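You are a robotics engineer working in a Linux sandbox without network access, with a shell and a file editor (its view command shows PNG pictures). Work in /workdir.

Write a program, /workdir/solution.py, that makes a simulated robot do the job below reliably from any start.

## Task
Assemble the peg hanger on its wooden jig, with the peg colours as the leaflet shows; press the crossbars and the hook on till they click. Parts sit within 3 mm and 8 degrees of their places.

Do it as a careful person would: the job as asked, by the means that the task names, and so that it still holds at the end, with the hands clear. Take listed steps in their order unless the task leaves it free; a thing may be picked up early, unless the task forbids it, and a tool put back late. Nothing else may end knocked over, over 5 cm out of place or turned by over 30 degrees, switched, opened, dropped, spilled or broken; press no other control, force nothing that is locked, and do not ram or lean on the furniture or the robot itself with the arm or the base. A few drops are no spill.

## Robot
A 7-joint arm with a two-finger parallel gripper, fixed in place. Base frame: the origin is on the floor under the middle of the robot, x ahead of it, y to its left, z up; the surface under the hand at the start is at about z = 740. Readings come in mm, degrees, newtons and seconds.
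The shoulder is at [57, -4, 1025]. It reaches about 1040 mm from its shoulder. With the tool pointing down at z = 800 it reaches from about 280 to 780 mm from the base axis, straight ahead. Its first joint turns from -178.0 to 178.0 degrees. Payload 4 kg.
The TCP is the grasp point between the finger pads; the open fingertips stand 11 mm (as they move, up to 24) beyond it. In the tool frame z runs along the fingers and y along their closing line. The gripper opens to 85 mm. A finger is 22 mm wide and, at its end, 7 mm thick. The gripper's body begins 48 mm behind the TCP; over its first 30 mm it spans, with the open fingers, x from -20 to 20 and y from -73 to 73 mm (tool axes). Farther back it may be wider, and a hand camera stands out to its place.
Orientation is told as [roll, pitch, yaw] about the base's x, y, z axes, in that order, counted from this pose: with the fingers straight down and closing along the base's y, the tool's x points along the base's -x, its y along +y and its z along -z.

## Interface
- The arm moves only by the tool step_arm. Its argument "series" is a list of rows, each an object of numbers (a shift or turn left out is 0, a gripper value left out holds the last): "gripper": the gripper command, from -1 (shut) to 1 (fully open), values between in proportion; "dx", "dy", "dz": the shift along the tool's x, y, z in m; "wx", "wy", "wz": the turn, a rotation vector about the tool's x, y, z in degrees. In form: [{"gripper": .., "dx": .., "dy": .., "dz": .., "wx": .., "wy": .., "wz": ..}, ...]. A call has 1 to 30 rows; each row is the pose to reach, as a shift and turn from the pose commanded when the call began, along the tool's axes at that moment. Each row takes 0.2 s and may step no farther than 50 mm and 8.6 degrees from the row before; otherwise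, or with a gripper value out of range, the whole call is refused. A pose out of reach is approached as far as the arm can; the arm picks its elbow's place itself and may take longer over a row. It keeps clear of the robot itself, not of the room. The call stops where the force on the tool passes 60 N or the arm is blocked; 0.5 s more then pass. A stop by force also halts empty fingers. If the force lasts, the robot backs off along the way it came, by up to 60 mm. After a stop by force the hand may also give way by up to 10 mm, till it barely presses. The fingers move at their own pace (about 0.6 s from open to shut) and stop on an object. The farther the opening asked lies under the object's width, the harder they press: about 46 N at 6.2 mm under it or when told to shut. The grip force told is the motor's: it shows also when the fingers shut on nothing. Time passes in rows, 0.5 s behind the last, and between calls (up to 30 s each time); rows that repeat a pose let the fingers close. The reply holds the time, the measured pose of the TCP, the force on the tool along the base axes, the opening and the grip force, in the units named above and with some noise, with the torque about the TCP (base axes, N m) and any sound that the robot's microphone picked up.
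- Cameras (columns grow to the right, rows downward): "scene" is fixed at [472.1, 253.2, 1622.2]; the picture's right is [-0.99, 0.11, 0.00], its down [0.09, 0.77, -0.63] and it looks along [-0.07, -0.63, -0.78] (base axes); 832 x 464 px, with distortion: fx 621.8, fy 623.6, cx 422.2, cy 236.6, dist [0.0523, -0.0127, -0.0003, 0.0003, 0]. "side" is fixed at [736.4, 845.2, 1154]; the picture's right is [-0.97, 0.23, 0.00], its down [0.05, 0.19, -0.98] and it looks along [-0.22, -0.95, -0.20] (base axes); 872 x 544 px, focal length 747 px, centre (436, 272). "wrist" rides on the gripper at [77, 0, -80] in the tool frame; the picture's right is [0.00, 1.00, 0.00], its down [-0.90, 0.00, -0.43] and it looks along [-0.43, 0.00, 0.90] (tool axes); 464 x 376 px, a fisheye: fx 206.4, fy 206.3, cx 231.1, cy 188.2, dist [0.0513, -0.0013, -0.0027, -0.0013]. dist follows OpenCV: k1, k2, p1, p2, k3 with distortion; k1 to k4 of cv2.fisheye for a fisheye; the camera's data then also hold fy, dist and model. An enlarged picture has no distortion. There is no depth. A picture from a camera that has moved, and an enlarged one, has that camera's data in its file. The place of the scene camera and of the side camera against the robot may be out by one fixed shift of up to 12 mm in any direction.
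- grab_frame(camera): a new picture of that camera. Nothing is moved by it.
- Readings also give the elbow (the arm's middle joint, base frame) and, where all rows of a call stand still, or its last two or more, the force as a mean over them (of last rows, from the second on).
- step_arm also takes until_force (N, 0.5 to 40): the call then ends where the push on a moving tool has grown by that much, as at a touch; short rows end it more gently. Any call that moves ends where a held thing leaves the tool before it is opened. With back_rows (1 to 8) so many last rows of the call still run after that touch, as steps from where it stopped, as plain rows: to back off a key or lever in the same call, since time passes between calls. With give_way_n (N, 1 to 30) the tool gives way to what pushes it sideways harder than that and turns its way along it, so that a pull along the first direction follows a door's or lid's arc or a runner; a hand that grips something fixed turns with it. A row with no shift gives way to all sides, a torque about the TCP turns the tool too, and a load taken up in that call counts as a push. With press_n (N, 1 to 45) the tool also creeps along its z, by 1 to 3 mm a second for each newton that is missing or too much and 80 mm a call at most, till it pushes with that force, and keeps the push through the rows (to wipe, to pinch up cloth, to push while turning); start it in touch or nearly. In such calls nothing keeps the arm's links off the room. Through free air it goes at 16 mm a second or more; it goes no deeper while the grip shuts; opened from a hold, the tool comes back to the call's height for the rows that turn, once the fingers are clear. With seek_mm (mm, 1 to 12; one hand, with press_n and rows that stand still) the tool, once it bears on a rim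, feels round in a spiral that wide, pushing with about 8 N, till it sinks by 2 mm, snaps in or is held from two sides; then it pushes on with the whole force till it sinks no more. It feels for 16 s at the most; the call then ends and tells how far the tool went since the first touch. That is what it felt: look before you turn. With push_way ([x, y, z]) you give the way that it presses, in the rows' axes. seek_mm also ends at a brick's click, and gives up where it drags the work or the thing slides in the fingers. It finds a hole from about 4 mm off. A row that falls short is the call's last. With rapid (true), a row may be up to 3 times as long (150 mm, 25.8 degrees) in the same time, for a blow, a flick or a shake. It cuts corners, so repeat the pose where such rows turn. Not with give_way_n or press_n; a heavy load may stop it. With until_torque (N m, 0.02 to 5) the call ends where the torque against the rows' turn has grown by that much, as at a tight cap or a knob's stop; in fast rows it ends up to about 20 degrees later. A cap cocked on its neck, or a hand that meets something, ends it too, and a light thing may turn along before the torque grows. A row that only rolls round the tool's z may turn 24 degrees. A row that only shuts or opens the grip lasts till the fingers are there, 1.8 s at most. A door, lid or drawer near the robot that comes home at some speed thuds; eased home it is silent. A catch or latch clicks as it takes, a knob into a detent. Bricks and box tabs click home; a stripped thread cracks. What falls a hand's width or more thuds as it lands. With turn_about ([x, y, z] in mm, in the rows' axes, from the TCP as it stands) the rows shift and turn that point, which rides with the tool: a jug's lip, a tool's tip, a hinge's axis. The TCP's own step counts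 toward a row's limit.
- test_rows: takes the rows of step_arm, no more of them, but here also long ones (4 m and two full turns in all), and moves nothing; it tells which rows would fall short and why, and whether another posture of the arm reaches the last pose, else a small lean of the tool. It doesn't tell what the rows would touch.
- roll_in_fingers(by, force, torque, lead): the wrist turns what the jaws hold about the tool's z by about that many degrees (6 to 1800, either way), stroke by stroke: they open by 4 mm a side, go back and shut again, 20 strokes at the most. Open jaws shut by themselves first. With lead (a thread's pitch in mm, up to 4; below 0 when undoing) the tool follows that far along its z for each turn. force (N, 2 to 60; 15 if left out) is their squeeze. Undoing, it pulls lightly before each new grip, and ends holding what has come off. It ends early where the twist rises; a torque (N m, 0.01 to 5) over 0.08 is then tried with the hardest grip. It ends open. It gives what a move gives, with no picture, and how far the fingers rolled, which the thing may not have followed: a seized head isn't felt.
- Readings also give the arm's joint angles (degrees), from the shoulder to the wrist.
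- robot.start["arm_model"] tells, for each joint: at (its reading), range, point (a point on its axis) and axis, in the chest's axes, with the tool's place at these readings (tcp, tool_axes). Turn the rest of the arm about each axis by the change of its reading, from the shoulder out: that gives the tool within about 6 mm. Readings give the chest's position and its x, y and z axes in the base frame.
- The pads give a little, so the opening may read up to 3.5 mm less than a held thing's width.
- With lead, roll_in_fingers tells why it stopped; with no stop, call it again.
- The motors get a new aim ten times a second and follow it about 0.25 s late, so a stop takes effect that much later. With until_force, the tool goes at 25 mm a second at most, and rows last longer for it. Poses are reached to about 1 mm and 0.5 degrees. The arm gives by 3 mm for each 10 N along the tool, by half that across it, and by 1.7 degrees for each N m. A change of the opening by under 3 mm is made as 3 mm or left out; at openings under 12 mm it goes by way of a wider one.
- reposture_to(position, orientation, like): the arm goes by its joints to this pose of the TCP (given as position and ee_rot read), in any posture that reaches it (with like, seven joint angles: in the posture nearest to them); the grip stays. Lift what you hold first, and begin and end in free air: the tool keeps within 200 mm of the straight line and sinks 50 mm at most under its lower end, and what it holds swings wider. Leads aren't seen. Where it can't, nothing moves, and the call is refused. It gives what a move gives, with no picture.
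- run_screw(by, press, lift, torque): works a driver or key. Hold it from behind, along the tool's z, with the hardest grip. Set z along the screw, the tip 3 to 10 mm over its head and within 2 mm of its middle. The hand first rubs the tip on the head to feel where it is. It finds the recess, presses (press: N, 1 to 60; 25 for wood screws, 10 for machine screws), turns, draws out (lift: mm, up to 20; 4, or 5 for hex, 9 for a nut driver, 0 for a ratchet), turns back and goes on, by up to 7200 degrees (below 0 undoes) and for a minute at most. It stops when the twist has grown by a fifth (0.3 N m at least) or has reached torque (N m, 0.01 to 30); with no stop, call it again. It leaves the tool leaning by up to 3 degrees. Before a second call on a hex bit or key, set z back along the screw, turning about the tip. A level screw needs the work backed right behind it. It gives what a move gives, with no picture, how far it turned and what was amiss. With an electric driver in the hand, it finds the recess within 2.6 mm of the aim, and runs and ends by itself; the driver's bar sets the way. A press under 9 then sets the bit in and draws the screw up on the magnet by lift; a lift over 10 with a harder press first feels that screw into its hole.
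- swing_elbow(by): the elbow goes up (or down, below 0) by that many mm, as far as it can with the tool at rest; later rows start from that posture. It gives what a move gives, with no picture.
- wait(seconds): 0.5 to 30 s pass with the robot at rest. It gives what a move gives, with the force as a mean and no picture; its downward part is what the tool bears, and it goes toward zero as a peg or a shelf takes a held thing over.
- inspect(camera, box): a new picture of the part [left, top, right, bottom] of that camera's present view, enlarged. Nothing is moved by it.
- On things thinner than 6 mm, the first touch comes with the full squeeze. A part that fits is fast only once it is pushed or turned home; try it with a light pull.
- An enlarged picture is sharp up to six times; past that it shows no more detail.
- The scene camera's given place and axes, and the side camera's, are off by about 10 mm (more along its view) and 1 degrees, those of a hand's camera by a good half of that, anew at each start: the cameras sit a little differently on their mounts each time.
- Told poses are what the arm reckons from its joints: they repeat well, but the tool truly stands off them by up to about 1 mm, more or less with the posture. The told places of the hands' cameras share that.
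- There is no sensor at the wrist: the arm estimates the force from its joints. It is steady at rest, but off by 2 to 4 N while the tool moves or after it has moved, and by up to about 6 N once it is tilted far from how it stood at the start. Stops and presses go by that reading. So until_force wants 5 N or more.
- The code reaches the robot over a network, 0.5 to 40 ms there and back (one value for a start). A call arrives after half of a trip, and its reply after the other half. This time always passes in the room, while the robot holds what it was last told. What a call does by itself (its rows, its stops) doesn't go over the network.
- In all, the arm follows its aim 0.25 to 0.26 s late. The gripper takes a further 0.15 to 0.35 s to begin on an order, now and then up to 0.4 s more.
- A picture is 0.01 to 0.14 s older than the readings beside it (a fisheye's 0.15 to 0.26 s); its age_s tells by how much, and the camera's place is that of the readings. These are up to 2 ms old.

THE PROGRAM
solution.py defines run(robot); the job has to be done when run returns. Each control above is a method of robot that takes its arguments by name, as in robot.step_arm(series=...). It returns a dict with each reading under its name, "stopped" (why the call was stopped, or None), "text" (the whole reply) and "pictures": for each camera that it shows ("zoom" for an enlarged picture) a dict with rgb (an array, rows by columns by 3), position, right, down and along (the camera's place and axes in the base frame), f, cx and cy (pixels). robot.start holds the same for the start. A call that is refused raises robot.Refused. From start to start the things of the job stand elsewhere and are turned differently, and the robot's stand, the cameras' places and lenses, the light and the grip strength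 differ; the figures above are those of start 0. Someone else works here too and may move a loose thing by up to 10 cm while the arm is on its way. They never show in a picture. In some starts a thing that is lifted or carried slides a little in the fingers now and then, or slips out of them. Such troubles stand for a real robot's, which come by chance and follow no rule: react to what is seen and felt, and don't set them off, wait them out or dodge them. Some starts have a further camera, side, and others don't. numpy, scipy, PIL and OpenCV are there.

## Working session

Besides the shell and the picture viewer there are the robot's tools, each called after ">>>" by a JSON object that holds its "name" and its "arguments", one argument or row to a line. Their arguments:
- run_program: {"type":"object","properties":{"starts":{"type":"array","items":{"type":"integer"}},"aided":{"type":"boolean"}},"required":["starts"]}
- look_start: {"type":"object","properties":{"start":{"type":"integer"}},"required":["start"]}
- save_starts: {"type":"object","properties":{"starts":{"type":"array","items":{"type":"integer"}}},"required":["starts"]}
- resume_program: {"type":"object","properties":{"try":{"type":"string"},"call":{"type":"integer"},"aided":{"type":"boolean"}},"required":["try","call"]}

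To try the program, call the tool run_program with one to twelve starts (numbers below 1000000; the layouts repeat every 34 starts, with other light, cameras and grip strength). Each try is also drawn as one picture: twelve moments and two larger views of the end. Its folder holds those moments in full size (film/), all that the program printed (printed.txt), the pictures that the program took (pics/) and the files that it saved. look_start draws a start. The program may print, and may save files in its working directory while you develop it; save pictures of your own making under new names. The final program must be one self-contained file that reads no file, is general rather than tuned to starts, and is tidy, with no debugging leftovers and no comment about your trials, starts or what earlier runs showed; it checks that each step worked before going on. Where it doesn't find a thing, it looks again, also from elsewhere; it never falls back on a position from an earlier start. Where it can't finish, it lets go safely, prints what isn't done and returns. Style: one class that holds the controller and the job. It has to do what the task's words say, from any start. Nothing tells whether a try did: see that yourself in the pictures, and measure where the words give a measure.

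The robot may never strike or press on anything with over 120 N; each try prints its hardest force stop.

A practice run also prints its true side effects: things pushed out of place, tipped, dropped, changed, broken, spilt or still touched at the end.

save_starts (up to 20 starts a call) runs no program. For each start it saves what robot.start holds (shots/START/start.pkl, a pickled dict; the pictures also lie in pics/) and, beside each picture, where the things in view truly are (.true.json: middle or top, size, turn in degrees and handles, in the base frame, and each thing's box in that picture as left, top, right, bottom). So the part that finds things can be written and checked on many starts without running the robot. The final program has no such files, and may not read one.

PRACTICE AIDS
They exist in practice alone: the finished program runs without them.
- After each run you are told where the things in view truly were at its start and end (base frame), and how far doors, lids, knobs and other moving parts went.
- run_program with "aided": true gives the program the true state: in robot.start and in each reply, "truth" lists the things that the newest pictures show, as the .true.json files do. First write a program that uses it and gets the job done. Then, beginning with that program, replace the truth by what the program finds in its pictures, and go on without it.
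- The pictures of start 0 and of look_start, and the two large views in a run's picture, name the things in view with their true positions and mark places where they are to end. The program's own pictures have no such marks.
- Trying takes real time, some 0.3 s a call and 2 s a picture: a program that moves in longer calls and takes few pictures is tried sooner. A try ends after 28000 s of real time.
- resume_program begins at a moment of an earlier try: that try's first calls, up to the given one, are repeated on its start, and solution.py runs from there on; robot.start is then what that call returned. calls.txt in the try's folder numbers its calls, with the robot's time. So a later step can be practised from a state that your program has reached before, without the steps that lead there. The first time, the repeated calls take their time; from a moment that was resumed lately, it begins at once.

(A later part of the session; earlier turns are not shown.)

```bash
cd /workdir && cat src/a_models.py src/b_move.py
```

```text
"""Assembles the peg hanger on its wooden jig.

The hand camera is calibrated on the jig, and every part is measured by fitting its outline to
the pictures: where it lies, how it sits in the fingers and where it has ended up.
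Lengths are in mm, angles in degrees, poses are 4 x 4 matrices.
"""
import itertools
import re
from types import SimpleNamespace

import cv2
import numpy as np
from numpy.linalg import inv, norm
from scipy.ndimage import distance_transform_edt, gaussian_filter1d
from scipy.spatial.transform import Rotation

X, Y, Z = np.eye(3)


# ---------------------------------------------------------------------------------- geometry

def pose(at=(0, 0, 0), turn=(0, 0, 0)):
    """The pose with this origin and this rotation vector."""
    m = np.eye(4)
    m[:3, :3] = cv2.Rodrigues(np.radians(np.asarray(turn, float)))[0]
    m[:3, 3] = at
    return m


def frame(at, y, z):
    """The pose with this origin and z axis, and with its y axis as near to y as can be."""
    z = unit(z)
    x = unit(np.cross(y, z))
    m = pose(at)
    m[:3, :3] = np.column_stack([x, np.cross(z, x), z])
    return m


def unit(v):
    return np.asarray(v, float) / (norm(v) + 1e-12)


def apply(m, points):
    return np.asarray(points, float) @ m[:3, :3].T + m[:3, 3]


def turn_of(m):
    return Rotation.from_matrix(m[:3, :3]).as_rotvec(degrees=True)


def nudged(m, step, pivot):
    """m shifted by step[:3] and turned by step[3:6] about the pivot."""
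    return pose(pivot + step[:3], step[3:6]) @ pose(-pivot) @ m


def raised(m, height):
    return pose(Z * height) @ m


def backed(tool, distance):
    return tool @ pose(-Z * distance)


def upright(tool):
    return spun(tool[:3, 3], unit(np.cross(tool[:3, 2], -Z)) * slant(tool[:3, 2], -Z)) @ tool


def distance(a, b):
    return norm(a[:3, 3] - b[:3, 3])


def angle(a, b, about):
    return np.degrees(np.arctan2(np.cross(a, b) @ about, a @ b))


def slant(direction, reference=Z):
    return np.degrees(np.arccos(np.clip(direction @ reference, -1, 1)))


CORNERS = np.array(list(itertools.product((-1, 1), repeat=3)), float)


def block(x, y, z, bevel=0.0):
    """A box between these limits; a single number stands for plus and minus that much."""
    limits = np.array([(-v, v) if np.isscalar(v) else sorted(v) for v in (x, y, z)], float)
    half, place = np.diff(limits)[:, 0] / 2, pose(limits.mean(1))
    points = np.vstack([CORNERS * (half - bevel * (1 - axis)) for axis in (X, Y, Z)])
    return SimpleNamespace(place=place, half=half, points=apply(place, np.unique(points, axis=0)))


def rod(start, end, radius, bevel=0.0):
    """A cylinder between two points of the xz plane."""
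    start, end = np.array(start, float), np.array(end, float)
    place, reach = frame((start + end) / 2, Y, end - start), norm(end - start) / 2
    rings = {(radius, reach - bevel), (radius - bevel, reach)}
    points = [(r * np.cos(a), r * np.sin(a), side * h) for r, h in rings for side in (-1, 1)
              for a in np.radians(np.arange(0, 360, 15))]
    return SimpleNamespace(place=place, half=np.array([radius, radius, reach]),
                           points=apply(place, points))


def boxes(solids, m=np.eye(4), grow=0.0):
    """The solids' bounding boxes at pose m, a row each: middle, half sizes and the three axes."""
    rows = []
    for solid in solids:
        place = m @ solid.place
        rows.append(np.vstack([place[:3, 3], solid.half + grow, place[:3, :3].T]))
    return np.array(rows).reshape(-1, 5, 3)


NO_BOXES = boxes([])


def moved(m, rows):
    return np.concatenate([apply(m, rows[:, :1]), rows[:, 1:2], rows[:, 2:] @ m[:3, :3].T], 1)


def corners(rows):
    return rows[:, :1] + (CORNERS * rows[:, 1:2]) @ rows[:, 2:]


def gap(first, second, most=25.0):
    """A lower bound of the distance between two sets of boxes; negative where they overlap."""
    spans = [np.einsum("ni,nij->nj", rows[:, 1], abs(rows[:, 2:])) for rows in (first, second)]
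    apart = abs(first[:, None, 0] - second[None, :, 0]) - spans[0][:, None] - spans[1][None]
    i, j = np.nonzero(apart.max(2) < most)
    if not len(i):
        return most
    a, b = first[i], second[j]
    crossed = np.cross(a[:, 2:, None], b[:, None, 2:]).reshape(-1, 9, 3)
    axes = np.concatenate([a[:, 2:], b[:, 2:], crossed], 1)
    length = norm(axes, axis=2)
    room = abs(np.einsum("nkj,nj->nk", axes, a[:, 0] - b[:, 0]))
    for rows in (a, b):
        room -= np.einsum("nki,ni->nk", abs(axes @ rows[:, 2:].transpose(0, 2, 1)), rows[:, 1])
    room = np.where(length > 1e-3, room / np.maximum(length, 1e-3), -np.inf)
    return min(most, room.max(1).min())


def free_share(eye, points, rows):
    """For each point, the share of the way from the eye to it that lies before the first box."""
    shares = np.ones(len(points))
    for middle, half, axes in zip(rows[:, 0], rows[:, 1], rows[:, 2:]):
        start, way = (axes @ (eye - middle))[:, None], axes @ (points - eye).T + 1e-9
        a, b = (-half[:, None] - start) / way, (half[:, None] - start) / way
        enter, leave = np.minimum(a, b).max(0), np.maximum(a, b).min(0)
        shares = np.where((enter < leave) & (enter > 0), np.minimum(shares, enter), shares)
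    return shares


def grown(rows, margin):
    return rows + np.outer([0, 1, 0, 0, 0], np.full(3, margin))


def space(low, high, step=(2.5, 2.5, 4)):
    """A block of space, cut into cells."""
    return SimpleNamespace(origin=pose(low), step=np.array(step, float),
                           size=[int(n) + 1 for n in np.subtract(high, low) / step])


def plan_view(rows, area):
    """A map of the area, 1 where the boxes cover it and 0 elsewhere."""
    covered = np.zeros(area.size[1::-1], np.uint8)
    for box in corners(rows):
        cells = np.rint(apply(inv(area.origin), box)[:, :2] / area.step[:2]).astype(np.int32)
        cv2.fillConvexPoly(covered, cv2.convexHull(cells), 1)
    return covered


def shoved(points, walls, starts, ends, radius):
    """Foresees how a flat thing slides among walls when a round tip is led along each stroke.

    Places are cells of the map of the walls, written as complex numbers, and the thing is a set
    of points. Gives its shift and its turn for each stroke, both zero where it would jam.
    """
    middle, inertia = points.mean(), points.var()
    down, right = distance_transform_edt(walls, return_indices=True)[1] - np.indices(walls.shape)
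    shifts, turns, jammed = 0 * starts, 0 * starts.real, False
    for share in np.repeat(np.linspace(0, 1, 50), 3):
        arms = np.exp(1j * turns)[:, None] * (points - middle)
        spots = middle + shifts[:, None] + arms
        away = spots - (starts + share * (ends - starts))[:, None] + 1e-6
        pushes = looked_up(right + 1j * down, spots) + away * np.maximum(radius / abs(away) - 1, 0)
        hardest = np.arange(len(starts)), abs(pushes).argmax(1)
        push = pushes[hardest] + 1e-9
        moment = (arms[hardest].conj() * push).imag
        give = 1 / (1 + (moment / abs(push)) ** 2 / inertia)
        shifts, turns = shifts + give * push, turns + give * moment / inertia
        jammed |= abs(push) > 2.3
    return shifts * ~jammed, np.degrees(turns) * ~jammed


def looked_up(image, places):
    cells = np.rint([places.imag, places.real]).astype(int)
    return image[tuple(np.clip(cells, 0, len(image) - 1))]


# ---------------------------------------------------------------------------------- the robot

TOOL_DOWN = np.diag([-1.0, 1, -1, 1])
MOUNT = frame((77, 0, -80), (-0.9029, 0, -0.4299), (-0.4299, 0, 0.9029))
HOME = pose((0, 190, 330), Z * 90) @ TOOL_DOWN
LOOKOUT = (400, 0, 330)
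UPPER_ARM, FOREARM, HAND_LENGTH = 421.0, 314.5, 309.5
PAD_WIDTH = 22.0
TABLE_HEIGHT = 740.0
HOVER, REACH_IN, RELEASE = 70.0, 110.0, 8.0
TRIES, SETBACKS, STROKES = 10, 30, 3000
TILTS = (0, 4, -4, 10, -10, 20, -20, 32, -32, 42, -42, 48, -48, 54, -54, 60, -60)
LEANS = (0, -8, 8, -16, 16, -26, 26, -40, 40, -58, 58, -74, 74)
SQUARE = [(0, 0)]
TWISTED = [(skew, lean) for skew in (0, -15, 15, -30, 30) for lean in (0, -4, 4, -10, 10, -18, 18)]


def tip_reach(opening):
    """How far the fingertips stand beyond the TCP."""
    return np.sqrt(57.15 ** 2 - (opening / 2 - 5.5) ** 2) - 33.1


def finger_boxes(opening):
    tip, face = tip_reach(opening), opening / 2
    solids = [block(20, max(68, min(face + 46, 73)), (-82, -48))]
    for side in (-1, 1):
        for width, inner, outer, near, far in ((11, 0, 7.5, 0, 38), (8, 7.5, 14.5, 6, 40),
                                               (19.5, 0.5, 31, 38, 58), (19.5, 0.5, 46, 52, 72)):
            limits = side * (face + inner), side * min(face + outer, 73)
            solids.append(block(width, limits, (tip - far, tip - near)))
    return boxes(solids)


HAND_BOXES = boxes([block(22, 46, (-105, -80)), block(41, 41, (-250, -102)),
                    block(58, 58, (-360, -250)), block((-58, -30), 18, (-124, -80)),
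                    block((50, 107), 21, (-124, -79)), block((39, 90), 48, (-169, -139))])


# ---------------------------------------------------------------------------------- the things

def shape(name, colour, solids, on=(), off=(), rests=(), variants=(), sites=(), **traits):
    """What is known of a kind of thing.

    on and off are points that do and don't show its colour, rests the ways that it comes to lie,
    variants the poses that look alike from afar, and sites the places where it can be gripped.
    rims are points on the edges of its holes, each paired with a point inside the hole.
    entry and drop are the heights over its seat at which it enters and is let go. Fingertips
    that are straddle apart can press on it at the height of its shoulder.
    """
    points = np.vstack([solid.points for solid in solids])
    kind = SimpleNamespace(name=name, colour=colour, solids=solids, points=points,
                           boxes=boxes(solids), middle=(points.min(0) + points.max(0)) / 2,
                           on=np.array(on, float), off=np.array(off, float), sites=sites,
                           rests=[pose(turn=turn) for turn in rests or [(0, 0, 0)]],
                           variants=[np.eye(4), *variants], likes=[np.eye(4), pose(turn=Z * 180)],
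                           rims=np.zeros((0, 2, 3)), top_edges_only=False, clicks=False,
                           small=False, drop=0.0, straddle=10.0, riders=())
    vars(kind).update(traits)
    return kind


def site(at, across, width, depth, cost=0.0, spare=10.0, most_tilt=90):
    """A grip about a point: the closing line, and how far the pads reach down past the point."""
    return SimpleNamespace(at=np.array(at, float), across=unit(across), width=width, depth=depth,
                           cost=cost, opening=width + spare, most_tilt=most_tilt)


def gripping(m, grip):
    """The tool pose for a grip on a thing at m.

    A grip is a site taken either way round, with the hand tilted about the closing line and, in
    a tight place, turned askew or leaning sideways.
    """
    site, tilt = grip.site, np.radians(max(abs(grip.tilt), 0.01))
    sign = -1 if grip.tilt < 0 else 1
    upright = frame(apply(m, site.at), m[:3, :3] @ site.across * grip.side, -Z)
    rise = max(0, (site.opening / 2 + 7.5) * np.sin(np.radians(abs(grip.lean))) - 0.5)
    upright = upright @ pose(-Z * rise, Z * grip.skew) @ pose(turn=X * grip.lean)
    chord = min(site.depth / (np.sin(tilt) * np.cos(tilt)), PAD_WIDTH / np.cos(tilt))
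    corner = (-sign * (chord / 2 - site.depth * np.tan(tilt)), 0, site.depth)
    return (upright @ pose(corner, Y * grip.tilt)
            @ pose((sign * PAD_WIDTH / 2, 0, -tip_reach(site.width))))


def held_by(tool, m, site):
    """The pose in the tool's frame that a thing at m takes when the pads shut on the site."""
    m = inv(tool) @ m
    at, across = apply(m, site.at), m[:3, :3] @ site.across
    across *= np.sign(across[1])
    return pose(-Y * at[1]) @ spun(at, unit(np.cross(across, Y)) * slant(across, Y)) @ m


def rested(kind, m, floor):
    """The pose nearest to m in which the thing lies on a floor of that height."""
    ups = [m[:3, :3] @ turn[:3, :3] @ rest[2, :3] for rest in kind.rests for turn in kind.likes]
    up = min(ups, key=slant)
    m = spun(apply(m, kind.middle), unit(np.cross(up, Z)) * slant(up)) @ m
    return raised(m, floor - apply(m, kind.points)[:, 2].min())


def spun(about, turn):
    return pose(about, turn) @ pose(-np.array(about, float))


def grid(xs, ys, zs):
    return list(itertools.product(xs, ys, zs))


BAR_PLACES = (75, 0, -75)
PEG_PLACES = (-68, -33, 33, 68)
CRADLE_FLOOR, SPINE_HEIGHT, BAR_HEIGHT, PEG_SHANK = 70.0, 10.0, 8.0, 57.0
BAR_REACH, POST = 85.0, 50.0

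JIG = shape(
    "jig", "wood",
    [block(125.8, 60, (8, 8.1))]
    + [block((x - 7.9, x + 7.9), (y - 4.9, y + 4.9), (8, 80), 0.5)
       for x in BAR_PLACES for y in (-50.5, 50.5)]
    + [block((side * 98.6, side * 119.2), 12.4, (8, 77.8)) for side in (-1, 1)],
    on=grid(range(-115, 116, 46), (-52, 0, 52), [8]),
    off=grid(range(-115, 116, 46), (-72, 72), [8]) + grid((-140, 140), (-45, 0, 45), [8]))
JIG_BOXES = np.vstack([JIG.boxes[1:7], boxes(
    [block(126, 60, (0, 8)), block(11.5, 83, (0, 4.5))]
    + [block((side * 98.5, side * 119.3), 12.5, (8, CRADLE_FLOOR)) for side in (-1, 1)]
    + [block((side * 98.5, side * 119.3), (edge * 8.3, edge * 12.5), (CRADLE_FLOOR, 78))
       for side in (-1, 1) for edge in (-1, 1)])])

TABLE, HANGER = boxes([block(900, 900, (-50, 0))]), boxes([block(125, 90, (0, 100))])

SOCKETS = grid((-60, -20, 20, 60), (-40, 0, 40), [6])
RACK = shape(
    "rack", "pegs", [block((x - 8, x + 8), (y - 6, y + 6), (63, 72), 0.6) for x, y, _ in SOCKETS],
    on=[(x, y, 70) for x, y, _ in SOCKETS], off=grid((-40, 0, 40), (-20, 20), [70]))
RACK_BOXES = boxes([block(80, (-100, 60), (0, 6))]
                   + [block((x - 9, x + 9), (y - 8, y + 8), (6, 31)) for x, y, _ in SOCKETS])

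LEAFLET = shape(
    "leaflet", "white", [block(210, (-0.1, 0), (0, 305))],
    on=grid(np.linspace(-205, 205, 15), [0], [4.6]),
    off=grid(range(-200, 201, 50), [7], [0.6]) + grid((-216, -221, 216, 221), [0], [4.6]),
    rests=[(30, 0, 0)], middle=np.zeros(3))
PANEL_MIDDLE, PANEL_SCALE = np.array([-101, 0, 45]), 0.41

SPINE = shape(
    "spine", "teal",
    [block(115, 8, (0, SPINE_HEIGHT), 0.3), rod((0, 0, 17), (0, 0, 29), 2, 0.6)]
    + [block((x - 3, x + 3), 5, (9, 17.5), 0.6) for x in BAR_PLACES],
    on=grid(np.linspace(-110, 110, 12), [0], [8]),
    off=grid(range(-100, 101, 50), (-16, 16), [8]) + grid((-123, 123), (-3, 0, 3), [8]),
    rests=[(0, 0, 0), (90, 0, 0), (-90, 0, 0)],
    top_edges_only=True, entry=8.0,
    variants=[spun((0, 0, 7), X * roll) for roll in (90, -90)],
    sites=[site((x, 0, 5), Y, 16, 3, abs(x) / 8) for x in (0, -25, 25, -45, 45, -75, 75)])

CROSSBAR = shape(
    "crossbar", "white", [block(85, 9.5, (0, BAR_HEIGHT))],
    on=grid((-80, 80, -56, 56, -46, 46, -21, 21, -12, 12), [0], [7]),
    off=grid(range(-70, 71, 35), (-16, 16), [7]) + grid((-92, 92, *PEG_PLACES), [0], [7]),
    rims=np.array([[(x + side * (half - inset), y, BAR_HEIGHT) for inset in (0, 1)]
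< truncated lines 357-368 >
...    colour + " peg", colour, [block(8, 6, (PEG_SHANK, 66), 0.7), shank],
        on=grid([0], [0], (62, 30, 54, 46, 20, 10, 38)),
        off=grid((-14, 14), [0], [62]) + grid([0], (-13, 13), [62]) + [Z * 73, Z * -6],
        rests=[(0, 0, 0), (-88, 0, 0), (0, 87, 0)], small=True,
        entry=PEG_SHANK, drop=20.0, straddle=0.0, shoulder=66.0,
        variants=[spun((0, 0, 33), Z * turn) for turn in (90, 45, -45)]
        + [spun((0, 0, 33), 180 * unit(axis)) for axis in (X, X + Y)],
        sites=[site(Z * 61.5, Y, 12, 14.5, 0, 9, 20), site(Z * 61.5, X, 16, 14.5, 10, 9, 20),
               site(Z * 61.5, Y, 12, 6.5, 22, 9), site(Z * 61.5, X, 16, 4.5, 24, 9),
               site(Z * 61.5, Y, 12, 2.5, 35, 9, 20), site(Z * 33, Z, 66, 3, 60, 10, 10)]
        + [site(Z * z, across, width, 3, 40, 12, 32) for z in (12, 26, 40)
           for across, width in ((Y, 8), (X, 10.4))])


RING, RING_RADIUS, WIRE_RADIUS = Z * 51.5, 18.0, 3.0


def ring_ray(degrees):
    return X * np.sin(np.radians(degrees)) + Z * np.cos(np.radians(degrees))


WIRE = [Z * 17, Z * 27] + [RING + RING_RADIUS * ring_ray(a) for a in np.linspace(-115, 110, 8)]
HOOK = shape(
    "hook", "teal",
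    [rod((0, 0, 0), (0, 0, 18), 8, 0.3)]
    + [rod(a, b, WIRE_RADIUS) for a, b in zip(WIRE, WIRE[1:])],
    on=[Z * 9, WIRE[5], Z * 3, Z * 15, (WIRE[1] + WIRE[2]) / 2] + WIRE[1:],
    off=[RING, RING + 8 * Z, RING - 8 * X, Z * -7, Z * 80, (13, 0, 29), (-14, 0, 23)],
    rests=[(0, 0, 0), (95, 0, 0), (-95, 0, 0)], likes=[np.eye(4)], entry=11.0, clicks=True,
    small=True, shoulder=18.0,
    sites=[site(Z * 10, X, 16, 6), site(Z * 17, X, 16, 7, 2), site(Z * 24, Y, 6, 4.5, 0, 16)]
    + [site((0, y, 10), X, 16, 3, 25 + 3 * abs(y), 8, 10) for y in (0, -2.5, 2.5, -4, 4)]
    + [site(RING + 15.6 * ring_ray(a), ring_ray(a), 11, depth, 35 - depth, 8, 32)
       for a in range(-75, 76, 15) for depth in (2.4, 5)])
PEGS = {colour: peg_shape(colour) for colour in ("red", "yellow", "blue")}
PARTS = {kind.name: (kind, count) for kind, count
         in [(CROSSBAR, 3), (SPINE, 1), (HOOK, 1)] + [(peg, 4) for peg in PEGS.values()]}


def hanger_shape(spine, riders):
    """The spine with the parts that ride on it; pegs slide up when it is set on the table."""
    kind = SimpleNamespace(**vars(SPINE))
    kind.riders, kind.likes, kind.variants = riders, [np.eye(4)], [np.eye(4)]
    kind.rests, kind.sites = SPINE.rests[:1], [site((x, 0, 5), Y, 16, 3) for x in (-37.5, 37.5)]
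    kind.on = np.array(grid((-108, 108, -95, 95, -52, 52, -38, 38, -24, 24), [0], [8]), float)
    kind.off = np.array(grid((-100, -38, 38, 100), (-16, 16), [8]) + grid((-123, 123), [0], [8]))
    for rider in riders:
        m = inv(spine.pose) @ rider.pose
        if rider.kind.drop:
            kind.boxes = np.vstack([kind.boxes, boxes([block(12, 10, (0, 66 - m[2, 3]))], m)])
        else:
            kind.boxes = np.vstack([kind.boxes, moved(m, rider.kind.boxes)])
            kind.points = np.vstack([kind.points, apply(m, rider.kind.points)])
    return kind


# How far a pose may be off, in shifts and turns, for a thing that lies flat and for any other.
RESTING, LOOSE = (4, 4, 0.05, 0.1, 0.1, 5), (3, 3, 2, 5, 5, 5)
SEATED, IN_JIG = (0.5, 0.5, 3, 1, 1, 3), (1.5, 1.5, 0.05, 0.1, 0.1, 0.6)
IN_FINGERS, SLID = (0.7, 0.5, 2, 0.5, 0.8, 0.7), (4, 0.5, 4, 2, 8, 2)
GAUGED, STANDING = (0.7, 0.5, 0.03, 0.3, 0.3, 0.7), (1, 1, 0.05, 1, 1, 3)


def Thing(kind, m, spread):
    return SimpleNamespace(kind=kind, pose=m, spread=spread, seated=False)


def Step(kind, seat, on):
    return SimpleNamespace(kind=kind, seat=seat, on=on, thing=None, tries=0)


def middle_of(thing):
    return apply(thing.pose, thing.kind.middle)


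def room_to_hanger(thing):
    return gap(moved(thing.pose, thing.kind.boxes), HANGER)


def white_balance(rgb):
    """The gains that take out colour cast and dimness, if the brightest thing in view is white."""
    pixels = rgb.reshape(-1, 3)
    pixels = pixels[pixels.max(1) < 250]
    level = pixels.min(1)
    white = np.median(pixels[level >= np.percentile(level, 92)], axis=0)
    return np.float32(np.clip(white.mean() / white, 0.8, 1.25) * np.clip(195 / white.mean(), 0.9, 2))


def colour_map(rgb, colour):
    """How much each pixel looks like that colour, from 0 to 1."""
    if colour == "pegs":
        return np.max([colour_map(rgb, name) for name in PEGS], axis=0)
    r, g, b = cv2.split(cv2.GaussianBlur(rgb, (0, 0), 0.7))
    top = np.maximum(np.maximum(r, g), b) + 12
    if colour == "white":
        low = np.minimum(np.minimum(r, g), b)
        return np.clip((low / max(np.percentile(low, 99), 150) - 0.35) / 0.45, 0, 1)
    if colour == "wood":
        return np.clip((g - b - abs(r + b - 2 * g) / 2 - 8) / 20, 0, 1)
    lead, low, high = {
        "teal": (np.minimum(g, b) - r - abs(g - b), 0.12, 0.36),
        "red": (r - np.maximum(g, b) - 1.5 * abs(g - b), 0.08, 0.26),
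        "yellow": (g - b - 1.3 * abs(r - g), 0.04, 0.18),
        "blue": (b - np.maximum(r, g), 0.08, 0.26),
        "brown": (r - b, 0.10, 0.22)}[colour]
    return np.clip((lead / top - low) / (high - low), 0, 1)


class Trouble(Exception):
    """A step did not go as planned."""



class Assembler:
    """The controller of the arm, and the job that it does.

    Poses are kept in the jig's frame: its origin is on the table under the middle of the jig,
    x runs to the left along the spine and y toward the robot.
    """

    def __init__(self, robot):
        self.robot, self.mount, self.balance = robot, MOUNT, np.ones(3, np.float32)
        self.origin = pose(Z * TABLE_HEIGHT)
        joints = robot.start["arm_model"]["point"]
        self.shoulder = np.add(robot.start["chest position"], (*joints[0][:2], joints[1][2]))
        self.fixtures, self.things, self.failed_grips = {}, [], []
        self.table = self.leaflet = self.rack = self.hanger = self.held = self.grip = None
        self.clicked, self.held_width, self.idle_push = False, 0.0, 0.0
        self.random = np.random.default_rng(0)
        self.note(robot.start)
        self.aim = self.tool

    # ------------------------------------------------------------------------------ moving

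    def note(self, reply):
        """Takes over the readings of a reply."""
        tool = pose(reply["position"])
        tool[:3, :3] = Rotation.from_euler("xyz", reply["ee_rot"], degrees=True).as_matrix()
        self.tool = inv(self.origin) @ tool @ TOOL_DOWN
        self.joints, self.opening = reply["joint angles"], reply["opening"]
        self.push = reply["wrist_force"][2]
        for sound in re.findall("snap|click|pop", str(reply.get("heard"))):
            self.clicked = sound != "pop"
        return reply["stopped"]

    def step(self, poses, opening=None, **options):
        """Leads the tool through the poses; tells why it was stopped, if it was.

        Rows count from the pose last commanded, which is kept track of as the aim.
        """
        for first in range(0, len(poses), 24):
            rows = []
            for m in poses[first:first + 24]:
                local = inv(self.aim) @ m
                values = [*local[:3, 3] / 1000, *turn_of(local)]
                rows.append(dict(zip(("dx", "dy", "dz", "wx", "wy", "wz"), map(float, values))))
                if opening is not None:
                    rows[-1]["gripper"] = float(np.clip(opening / 42.5 - 1, -1, 1))
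            stopped, self.aim = self.note(self.robot.step_arm(series=rows, **options)), m
            if stopped or distance(self.tool, m) > 45:
                self.aim = self.tool
                return stopped or "out of reach"
        return None

    def move(self, poses, opening=None):
        """Moves through free air and learns from where the arm comes to rest.

        A large error is a lasting offset of the aim, a small one mostly the joints' friction.
        """
        stopped = self.step(poses + poses[-1:] * 2, opening)
        if stopped:
            raise Trouble(f"the arm was stopped on its way ({stopped})")
        error = np.append(self.tool[:3, 3] - self.aim[:3, 3], turn_of(self.tool @ inv(self.aim)))
        gains = np.clip(abs(error) / (1.6, 1.6, 1.6, 1, 1, 1), 0.35, 1)
        self.aim, self.idle_push = nudged(self.aim, gains * error, self.aim[:3, 3]), self.push

    def posture(self, tool):
        """The arm at a tool pose, elbow up: its bearing and span, and the wrist's three joints."""
        tool = self.origin @ tool
        line = tool[:3, 3] - tool[:3, 2] * HAND_LENGTH - self.shoulder
        span = norm(line)
        along = (UPPER_ARM ** 2 - FOREARM ** 2 + span ** 2) / (2 * span)
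        up = unit(Z * span ** 2 - line * line[2]) * np.sqrt(max(UPPER_ARM ** 2 - along ** 2, 0))
        forearm = unit(line * (1 - along / span) - up)
        bend_axis = forearm @ tool[:3, :2]
        return SimpleNamespace(bearing=np.degrees(np.arctan2(line[1], line[0])), span=span,
                               twist=slant(unit(np.cross(forearm, tool[:3, 2])), unit(np.cross(Z, line))),
                               bend=slant(forearm, tool[:3, 2]),
                               roll=np.degrees(np.arctan2(bend_axis[1], bend_axis[0])))

    def reaches(self, tool):
        arm = self.posture(tool)
        return arm.span < 727 and arm.twist < 100 and 27 < arm.bend < 112 and abs(arm.roll) < 165

    def drawn_in(self, tool):
        """The tool pose, shifted toward the robot as far as the arm needs."""
        inward = unit((apply(inv(self.origin), self.shoulder) - tool[:3, 3]) * (1, 1, 0))
        while self.posture(tool).span > 720 and norm((self.origin @ tool)[:2, 3]) > 350:
            tool = pose(inward * 10) @ tool
        return tool

    def line(self, start, end, stride=42.0):
        """Poses from start to end, turning the way round that the last joint allows."""
        leans = [unit(np.cross(-Z, m[:3, 2])) * slant(m[:3, 2], -Z) for m in (start, end)]
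        yaws = [angle(Y, (pose(turn=-lean) @ m)[:3, 1], Z) for lean, m in zip(leans, (start, end))]
        arms = [self.posture(m) for m in (start, end)]
        turn = yaws[1] - yaws[0]
        allowed = arms[1].roll + arms[1].bearing - arms[0].roll - arms[0].bearing
        if norm(turn_of(inv(start) @ end)) < 10:
            allowed = 0
        turn += 360 * round((allowed - turn) / 360)
        count = max(distance(start, end) / stride,
                    (abs(turn) + norm(leans[1] - leans[0])) / min(7.0, stride / 3))
        return [pose(start[:3, 3] * (1 - t) + end[:3, 3] * t, leans[0] * (1 - t) + leans[1] * t)
                @ pose(turn=Z * (yaws[0] + turn * t)) @ TOOL_DOWN
                for t in np.linspace(0, 1, int(count) + 2)[1:]]

    def obstacles(self, *but):
        things = [moved(thing.pose, thing.kind.boxes) for thing in self.things
                  if not any(thing is other for other in (self.held, *but))]
        return np.vstack([NO_BOXES, *self.fixtures.values(), *things])

    def body(self, opening):
        """The hand with what it holds, as boxes in the tool's frame."""
        held = moved(self.grip, self.held.kind.boxes) if self.held else NO_BOXES
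        return np.vstack([HAND_BOXES, finger_boxes(opening), held])

    def travel(self, target, opening=None):
        """Takes the hand up, over everything and down to a pose in free air."""
        body, obstacles = self.body(max(self.opening, opening or 0)), self.obstacles()
        headroom = 15 + max([95] + [apply(thing.pose, thing.kind.points)[:, 2].max()
                                    for thing in self.things if thing is not self.held])

        def aloft(tool, shift=(0, 0, 0)):
            lowest = corners(moved(tool, body))[..., 2].min()
            return self.drawn_in(pose(shift) @ raised(tool, max(0, headroom - lowest)))

        def path(stops, stride):
            return [m for a, b in zip([self.aim] + stops, stops) if not np.allclose(a, b)
                    for m in self.line(a, b, stride)]

        def room(poses):
            return min([12] + [gap(moved(m, body), obstacles) for m in poses])

        def merit(stops):
            poses = path(stops, 18)
            return min(enough, room(poses)) - 4 * any(self.posture(m).bend < 25 for m in poses)

        if distance(self.aim, target) < 3 and norm(turn_of(inv(self.aim) @ target)) < 3:
            return self.move([target], opening)
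        if gap(moved(target, self.body(opening or self.opening)), obstacles) < -2:
            raise Trouble("no room for the hand")
        if self.awkward() and distance(self.aim, HOME) > 10:
            self.move(path([aloft(self.aim), pose(HOME[:3, 3] - self.aim[:3, 3]) @ self.aim], 42))
            self.straighten(HOME)
        up, over = aloft(self.aim), aloft(target)
        routes = [[up, over, target]] + [
            [up, aloft(upright(up), shift), aloft(upright(over), shift), over, target]
            for shift in ((0, 0, 0), (0, 0, 40), (0, 70, 20), (0, 150, 50), (80, 150, 50))]
        enough = room([self.aim, target]) - 1
        route = max(routes, key=merit)
        if room(path(route, 18)) < min(enough, 1):
            raise Trouble("no free way for the hand")
        self.move(path(route, 42) + [target], opening)
        if distance(self.tool, target) > 2:
            self.settle(target)

    def settle(self, target, tolerance=2.0):
        """Moves straight to a pose nearby, and again if the error is beyond the tolerance."""
        for _ in range(3):
            self.move(self.line(self.aim, target, 20))
            if distance(self.tool, target) + norm(turn_of(inv(self.tool) @ target)) < tolerance:
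                return
        if distance(self.tool, target) > max(2.5, tolerance):
            raise Trouble("the arm does not reach its aim")

    def feel(self, *legs):
        """Moves slowly along legs, each a pose and a stride; tells whether something was met."""
        poses = [self.aim]
        for target, stride in legs:
            poses += self.line(poses[-1], target, stride)
        stopped = self.step(poses[1:] + [target] * 2, until_force=8)
        return bool(stopped) or distance(self.tool, target) > 2.2

    def set_fingers(self, opening):
        self.step([self.aim] * 3, opening)

    def awkward(self):
        """Whether the elbow has swung far aside or the wrist has flipped over."""
        return (abs(self.joints[2]) > 60 or min(self.joints[1], self.joints[5]) < 0
                or abs(self.joints[6] - self.posture(self.tool).roll) > 70)

    def straighten(self, target):
        """Goes to a pose in free air by the joints, into the plain posture."""
        arm, goal = self.posture(target), self.origin @ target @ TOOL_DOWN
        self.note(self.robot.reposture_to(
            position=goal[:3, 3].tolist(),
            orientation=Rotation.from_matrix(goal[:3, :3]).as_euler("xyz", degrees=True).tolist(),
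            like=[float(v) for v in (arm.bearing, 25, 0, 70, 0, arm.bend, arm.roll)]))
        self.aim = self.tool
```

```bash
cd /workdir && sed -n 350,372p src/a_models.py; cat src/c_see.py
```

```text
    sites=[site((x, 0, 5), Y, 16, 3, abs(x) / 8) for x in (0, -25, 25, -45, 45, -75, 75)])

CROSSBAR = shape(
    "crossbar", "white", [block(85, 9.5, (0, BAR_HEIGHT))],
    on=grid((-80, 80, -56, 56, -46, 46, -21, 21, -12, 12), [0], [7]),
    off=grid(range(-70, 71, 35), (-16, 16), [7]) + grid((-92, 92, *PEG_PLACES), [0], [7]),
    rims=np.array([[(x + side * (half - inset), y, BAR_HEIGHT) for inset in (0, 1)]
                   for x, half in [(0, 6), *zip(PEG_PLACES, [4.6] * 4)]
                   for side in (-1, 1) for y in np.linspace(-3, 3, 6)]),
    top_edges_only=True, entry=19.0, clicks=True, shoulder=BAR_HEIGHT,
    sites=[site((x, 0, 4), Y, 19, 2, abs(x) / 2) for x in (0, -20, 20, -50, 50, -74, 74)])


def peg_shape(colour):
    shank = block(5.2, 4, (0, PEG_SHANK + 1))
    shank.points = np.array(grid((-5.2, 5.2), (-4, 4), (6, PEG_SHANK + 1))
                            + grid((-3.1, 3.1), (-4, 4), [0]))
    return shape(
        colour + " peg", colour, [block(8, 6, (PEG_SHANK, 66), 0.7), shank],
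        on=grid([0], [0], (62, 30, 54, 46, 20, 10, 38)),
        off=grid((-14, 14), [0], [62]) + grid([0], (-13, 13), [62]) + [Z * 73, Z * -6],
        rests=[(0, 0, 0), (-88, 0, 0), (0, 87, 0)], small=True,
        entry=PEG_SHANK, drop=20.0, straddle=0.0, shoulder=66.0,

    # ------------------------------------------------------------------------------ seeing

    def view_of(self, picture, on_hand=True):
        """A picture with its camera; a hand picture keeps the pose of the tool instead."""
        camera = inv(self.origin) @ frame(picture["position"], picture["down"], picture["along"])
        view = SimpleNamespace(rgb=picture["rgb"] * self.balance, f=picture["f"], maps={},
                               centre=np.array([picture["cx"], picture["cy"]]), camera=camera,
                               tool=None, opening=self.opening)
        if on_hand:
            view.tool = camera @ inv(MOUNT)
            view.tool[:3, 3] = self.tool[:3, 3]
        return view

    def camera_of(self, view):
        return view.camera if view.tool is None else view.tool @ self.mount

    @staticmethod
    def pixels(view, seen):
        """Where points given in the camera's frame fall in the picture."""
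        return seen[..., :2] / np.maximum(seen[..., 2:], 1) * view.f + view.centre

    @staticmethod
    def coloured(view, colour):
        if colour not in view.maps:
            view.maps[colour] = colour_map(view.rgb, colour)
        return view.maps[colour]

    def look(self, points, margin=8.0):
        """An enlarged hand picture that takes in these points and a margin round them."""
        lens = self.robot.start["pictures"]["wrist"]
        height, width = lens["rgb"].shape[:2]
        points = (np.asarray(points)[:, None] + CORNERS * margin).reshape(-1, 3)
        seen = apply(inv(self.tool @ self.mount), points)
        off_axis = np.maximum(norm(seen[:, :2], axis=1), 1e-6)
        theta = np.minimum(np.arctan2(off_axis, seen[:, 2]), np.radians(50))
        spots = seen[:, :2] * (lens["f"] * theta * (1 + lens["dist"][0] * theta ** 2)
                               / off_axis)[:, None] + (lens["cx"], lens["cy"])
        middle, half = (spots.min(0) + spots.max(0)) / 2, np.maximum(np.ptp(spots, axis=0) / 2, 30)
        box = np.clip([*(middle - half), *(middle + half)], 0, [width, height] * 2)
        reply = self.robot.inspect(camera="wrist", box=[int(v) for v in box])
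        return self.view_of(reply["pictures"]["zoom"])

    def outline(self, kind, m, view, screens):
        """Points on the thing's visible outline, their pixels and their outward directions."""
        camera = self.camera_of(view)
        to_camera = inv(camera) @ m
        pieces = []
        for solid in kind.solids:
            points, seen = solid.points, apply(to_camera, solid.points)
            if seen[:, 2].min() < 20:
                continue
            spots = self.pixels(view, seen)
            order = cv2.convexHull(spots.astype(np.float32), returnPoints=False)[:, 0]
            sides = np.roll(spots[order], -1, 0) - spots[order]
            lengths = norm(sides, axis=1) + 1e-9
            outward = sides[:, ::-1] * (1, -1) / lengths[:, None]
            marks = np.arange(1.0, lengths.sum(), max(4.0, lengths.sum() / 400))
            side = np.searchsorted(np.cumsum(lengths), marks)
            if kind.top_edges_only:
                axis = abs(m[2, :3]).argmax()
                on_top = (points[order, axis] - solid.place[axis, 3]) * m[2, axis] > 0
                wanted = (on_top & np.roll(on_top, -1))[side]
                marks, side = marks[wanted], side[wanted]
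            share = ((marks - np.cumsum(lengths)[side]) / lengths[side] + 1)[:, None]
            samples = points[order][side] * (1 - share) + points[np.roll(order, -1)][side] * share
            pieces.append((samples, outward[side], outward, (outward * spots[order]).sum(1)))
        if not pieces:
            return np.zeros((0, 3)), np.zeros((0, 2)), np.zeros((0, 2))
        points, normals = (np.vstack([piece[k] for piece in pieces]) for k in (0, 1))
        spots = self.pixels(view, apply(to_camera, points))
        outer = np.all([((spots + 2 * normals) @ outward.T - offsets).max(1) > 0
                        for _, _, outward, offsets in pieces], axis=0)
        rims = apply(to_camera, kind.rims)
        near = np.diff(norm(rims, axis=2))[:, 0] > 0.04
        ways = np.diff(self.pixels(view, rims[near]), axis=1)[:, 0]
        points = np.vstack([points[outer], kind.rims[near, 0]])
        normals = np.vstack([normals[outer], ways / norm(ways, axis=1, keepdims=True)])
        spots = self.pixels(view, apply(to_camera, points))
        keep = ((spots > 4) & (spots < np.array(view.rgb.shape[1::-1]) - 5)).all(1)
        if view.tool is not None:
            screens = np.vstack([screens, moved(view.tool, finger_boxes(view.opening))])
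            _, y, z = apply(inv(view.tool) @ m, points).T  # Between the fingers it is too dark.
            keep &= (abs(y) > view.opening / 2 + 4) | (z > tip_reach(view.opening) - 10)
        screens = np.vstack([screens, moved(m, kind.boxes[len(kind.solids):])])
        eye, places = camera[:3, 3], apply(m, points)
        keep &= (1 - free_share(eye, places, screens)) * norm(places - eye, axis=1) < 2.5
        if kind is CROSSBAR:  # White doesn't show in front of the leaflet.
            keep &= free_share(eye, eye + 5 * (places - eye), self.fixtures["leaflet"][:1]) == 1
        return points[keep], spots[keep], normals[keep]

    def edges(self, view, colour, spots, normals, reach):
        """Looks across an outline for the edge where the colour ends; gives offset and success."""
        steps = np.arange(-reach - 4, reach + 4.1, 0.5, dtype=np.float32)
        across = spots[:, None] + normals[:, None] * steps[:, None]
        along = (normals[:, ::-1] * (1, -1))[:, None]

        def profile(image):
            return sum(cv2.remap(image, (across + k * along).astype(np.float32), None,
                                 cv2.INTER_LINEAR, borderMode=cv2.BORDER_REPLICATE)
                       for k in (-1.5, 0, 1.5)) / 3

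        slope = 2 * norm(gaussian_filter1d(profile(view.rgb), 1.6, axis=1, order=1), axis=2)
        share = profile(self.coloured(view, colour))
        drop = share[:, 2:-14] - share[:, 14:-2]
        before, peak, after = slope[:, 7:-9], slope[:, 8:-8], slope[:, 9:-7]
        is_edge = (peak >= before) & (peak > after) & (peak > 3) & (drop > 0.15)
        merit = is_edge * np.sqrt(peak) * drop * (1 - 0.5 * abs(steps[8:-8]) / reach)
        best = np.arange(len(spots)), merit.argmax(1)
        bend = np.minimum(before[best] - 2 * peak[best] + after[best], -1e-6)
        return steps[8:-8][best[1]] + (before[best] - after[best]) / (4 * bend), merit[best] > 0

    def fit(self, kind, guess, views, spread, screens, reach=5.0, axes=np.eye(4), calibrate=False):
        """Fits the thing's outline to the views; gives its pose and how well they bear it out.

        That support is the share of the outline that lies on edges, in the weakest direction.
        spread tells how far the guess may be off, in shifts and turns along the given axes.
        With calibrate, the camera's place on the hand is fitted too.
        """
        local, mount = inv(axes) @ guess, self.mount
        pivot = apply(local, kind.middle)
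        spread = np.array([*spread, 0.3] + [6, 6, 6, 0.7, 0.7, 0.7] * calibrate, float)

        def place(x):
            if calibrate:
                self.mount = mount @ pose(x[7:10], x[10:])
            return axes @ nudged(local, x, pivot)

        def misses(x, found):
            m = place(x)
            return np.concatenate([
                ((self.pixels(view, apply(inv(self.camera_of(view)) @ m, points)) - targets)
                 * normals).sum(1) + x[6] for view, points, targets, normals, _ in found])

        x, support = np.zeros(len(spread)), 0.0
        for span in np.geomspace(reach, 0.6, 3 + int(np.log2(reach))):
            m, found, total = place(x), [], 2 * np.eye(2)
            for view in views:
                points, spots, normals = self.outline(kind, m, view, screens)
                if len(points) < 8:
                    continue
                scale = view.f / np.median(apply(inv(self.camera_of(view)) @ m, points)[:, 2])
                offsets, good = self.edges(view, kind.colour, spots, normals,
                                           int(max(3, span * scale)))
                targets = spots + normals * offsets[:, None]
                found.append((view, points[good], targets[good], normals[good],
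                              np.full(good.sum(), max(scale, 2.5))))
                total += normals.T @ normals
            if sum(len(entry[1]) for entry in found) < 15:
                return place(np.zeros(len(spread))), 0.0
            scales = np.concatenate([entry[4] for entry in found])
            for width in (span / 2, span / 4, span / 4):
                miss = misses(x, found)
                slopes = np.column_stack([(misses(x + 0.01 * step, found) - miss) / 0.01
                                          for step in np.eye(len(x))])
                weights = 1 / (1 + (miss / scales / width) ** 2) / (0.4 * scales) ** 2
                x -= np.linalg.solve((slopes.T * weights) @ slopes + np.diag(spread ** -2),
                                     (slopes.T * weights) @ miss + x / spread ** 2)
            borne = np.vstack([entry[3] for entry in found])[abs(misses(x, found)) < 0.5 * scales]
            support = np.linalg.eigvals(inv(total) @ (borne.T @ borne + 1.3 * np.eye(2))).real.min()
        return place(x), support

    def screen(self, views, screens, decoys=NO_BOXES):
        """Notes for each pixel the height below which the screens hide what lies there.

        Pixels that show a decoy, which has the colour that is sought, tell nothing at all.
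        """
        for view in views:
            camera, size = self.camera_of(view), view.rgb.shape[1::-1]
            columns, rows = np.meshgrid(*(np.linspace(1, n - 2, n // 3) for n in size))
            rays = np.dstack([(np.dstack([columns, rows]) - view.centre) / view.f, rows * 0 + 1])
            eye, ends = camera[:3, 3], apply(camera, 3000 * rays.reshape(-1, 3))
            hand = NO_BOXES if view.tool is None else moved(view.tool, self.body(view.opening))
            shares = free_share(eye, ends, grown(np.vstack([screens, hand]), 1.5))
            heights = np.where(shares < 1, eye[2] + shares * (ends[:, 2] - eye[2]), -100)
            heights[free_share(eye, ends, grown(decoys, 1.5)) < 1] = 1000
            view.floor = cv2.resize(np.float32(heights.reshape(rows.shape)), size,
                                    interpolation=cv2.INTER_NEAREST)

    def evidence(self, views, colour, area):
        """For each cell of an area, the share of the views reaching it that show that colour."""
        votes, voters = np.zeros((2, *area.size[::-1]), np.float32)
        for view in views:
            lens = np.array([[view.f, 0, view.centre[0]], [0, view.f, view.centre[1]], [0, 0, 1]])
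            cells = lens @ (inv(self.camera_of(view)) @ area.origin)[:3] * (*area.step, 1)
            for level in range(area.size[2]):
                clear = np.float32(view.floor < area.origin[2, 3] + level * area.step[2] + 4)
                plane = np.column_stack([cells[:, :2], cells[:, 3] + level * cells[:, 2]])
                for layer, total in ((self.coloured(view, colour) * clear, votes), (clear, voters)):
                    total[level] += cv2.warpPerspective(layer, plane, tuple(area.size[:2]),
                                                        flags=cv2.INTER_LINEAR | cv2.WARP_INVERSE_MAP)
        return votes / np.maximum(voters, min(len(views), 1.6))

    @staticmethod
    def best_match(kind, volume, area, turns):
        """The pose at which the thing's colour pattern fits the evidence best, and its score.

        turns lists orientations, each with a handicap; lying on the table earns a small bonus.
        """
        cells = np.argwhere(volume > 0.55)[:, ::-1]
        cells = cells[::max(1, len(cells) // 30000)]
        limit = np.array(area.size) - 1

        def sample(spots):
            inside = np.clip(spots, 0, limit)
            return volume[inside[..., 2], inside[..., 1], inside[..., 0]]

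        best = -1.0, None
        for turn, handicap in turns:
            on, off = (np.rint(apply(turn, points - kind.on[0]) / area.step).astype(int)
                       for points in (kind.on, kind.off))
            left = cells[sample(cells + on[1]) > 0.3]
            left = left[sample(left + on[-1]) > 0.2]
            if not len(left):
                continue
            scores = (sample(left[:, None] + on).mean(1) - 0.7 * sample(left[:, None] + off).mean(1)
                      - handicap)
            lowest = left[:, 2] * area.step[2] + apply(turn, kind.points - kind.on[0])[:, 2].min()
            scores -= 0.06 * (lowest > 9) + 0.03 * np.maximum(-lowest - 4, 0)
            k = scores.argmax()
            if scores[k] > best[0]:
                best = scores[k], area.origin @ pose(left[k] * area.step) @ turn @ pose(-kind.on[0])
        return best

    @staticmethod
    def turns_of(kind, leans=(0,)):
        """The orientations in which to search for a thing."""
        long_axis = np.eye(3)[np.ptp(kind.points, axis=0).argmax()]
        turns = []
        for rest in kind.rests:
            hinge = unit(np.cross(apply(rest, long_axis), Z))
            for lean in leans if hinge.any() else (0,):
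                turns += [(pose(turn=Z * yaw) @ pose(turn=hinge * lean) @ rest, 0.08 * (lean != 0))
                          for yaw in range(0, 360, 5)]
        return turns
```

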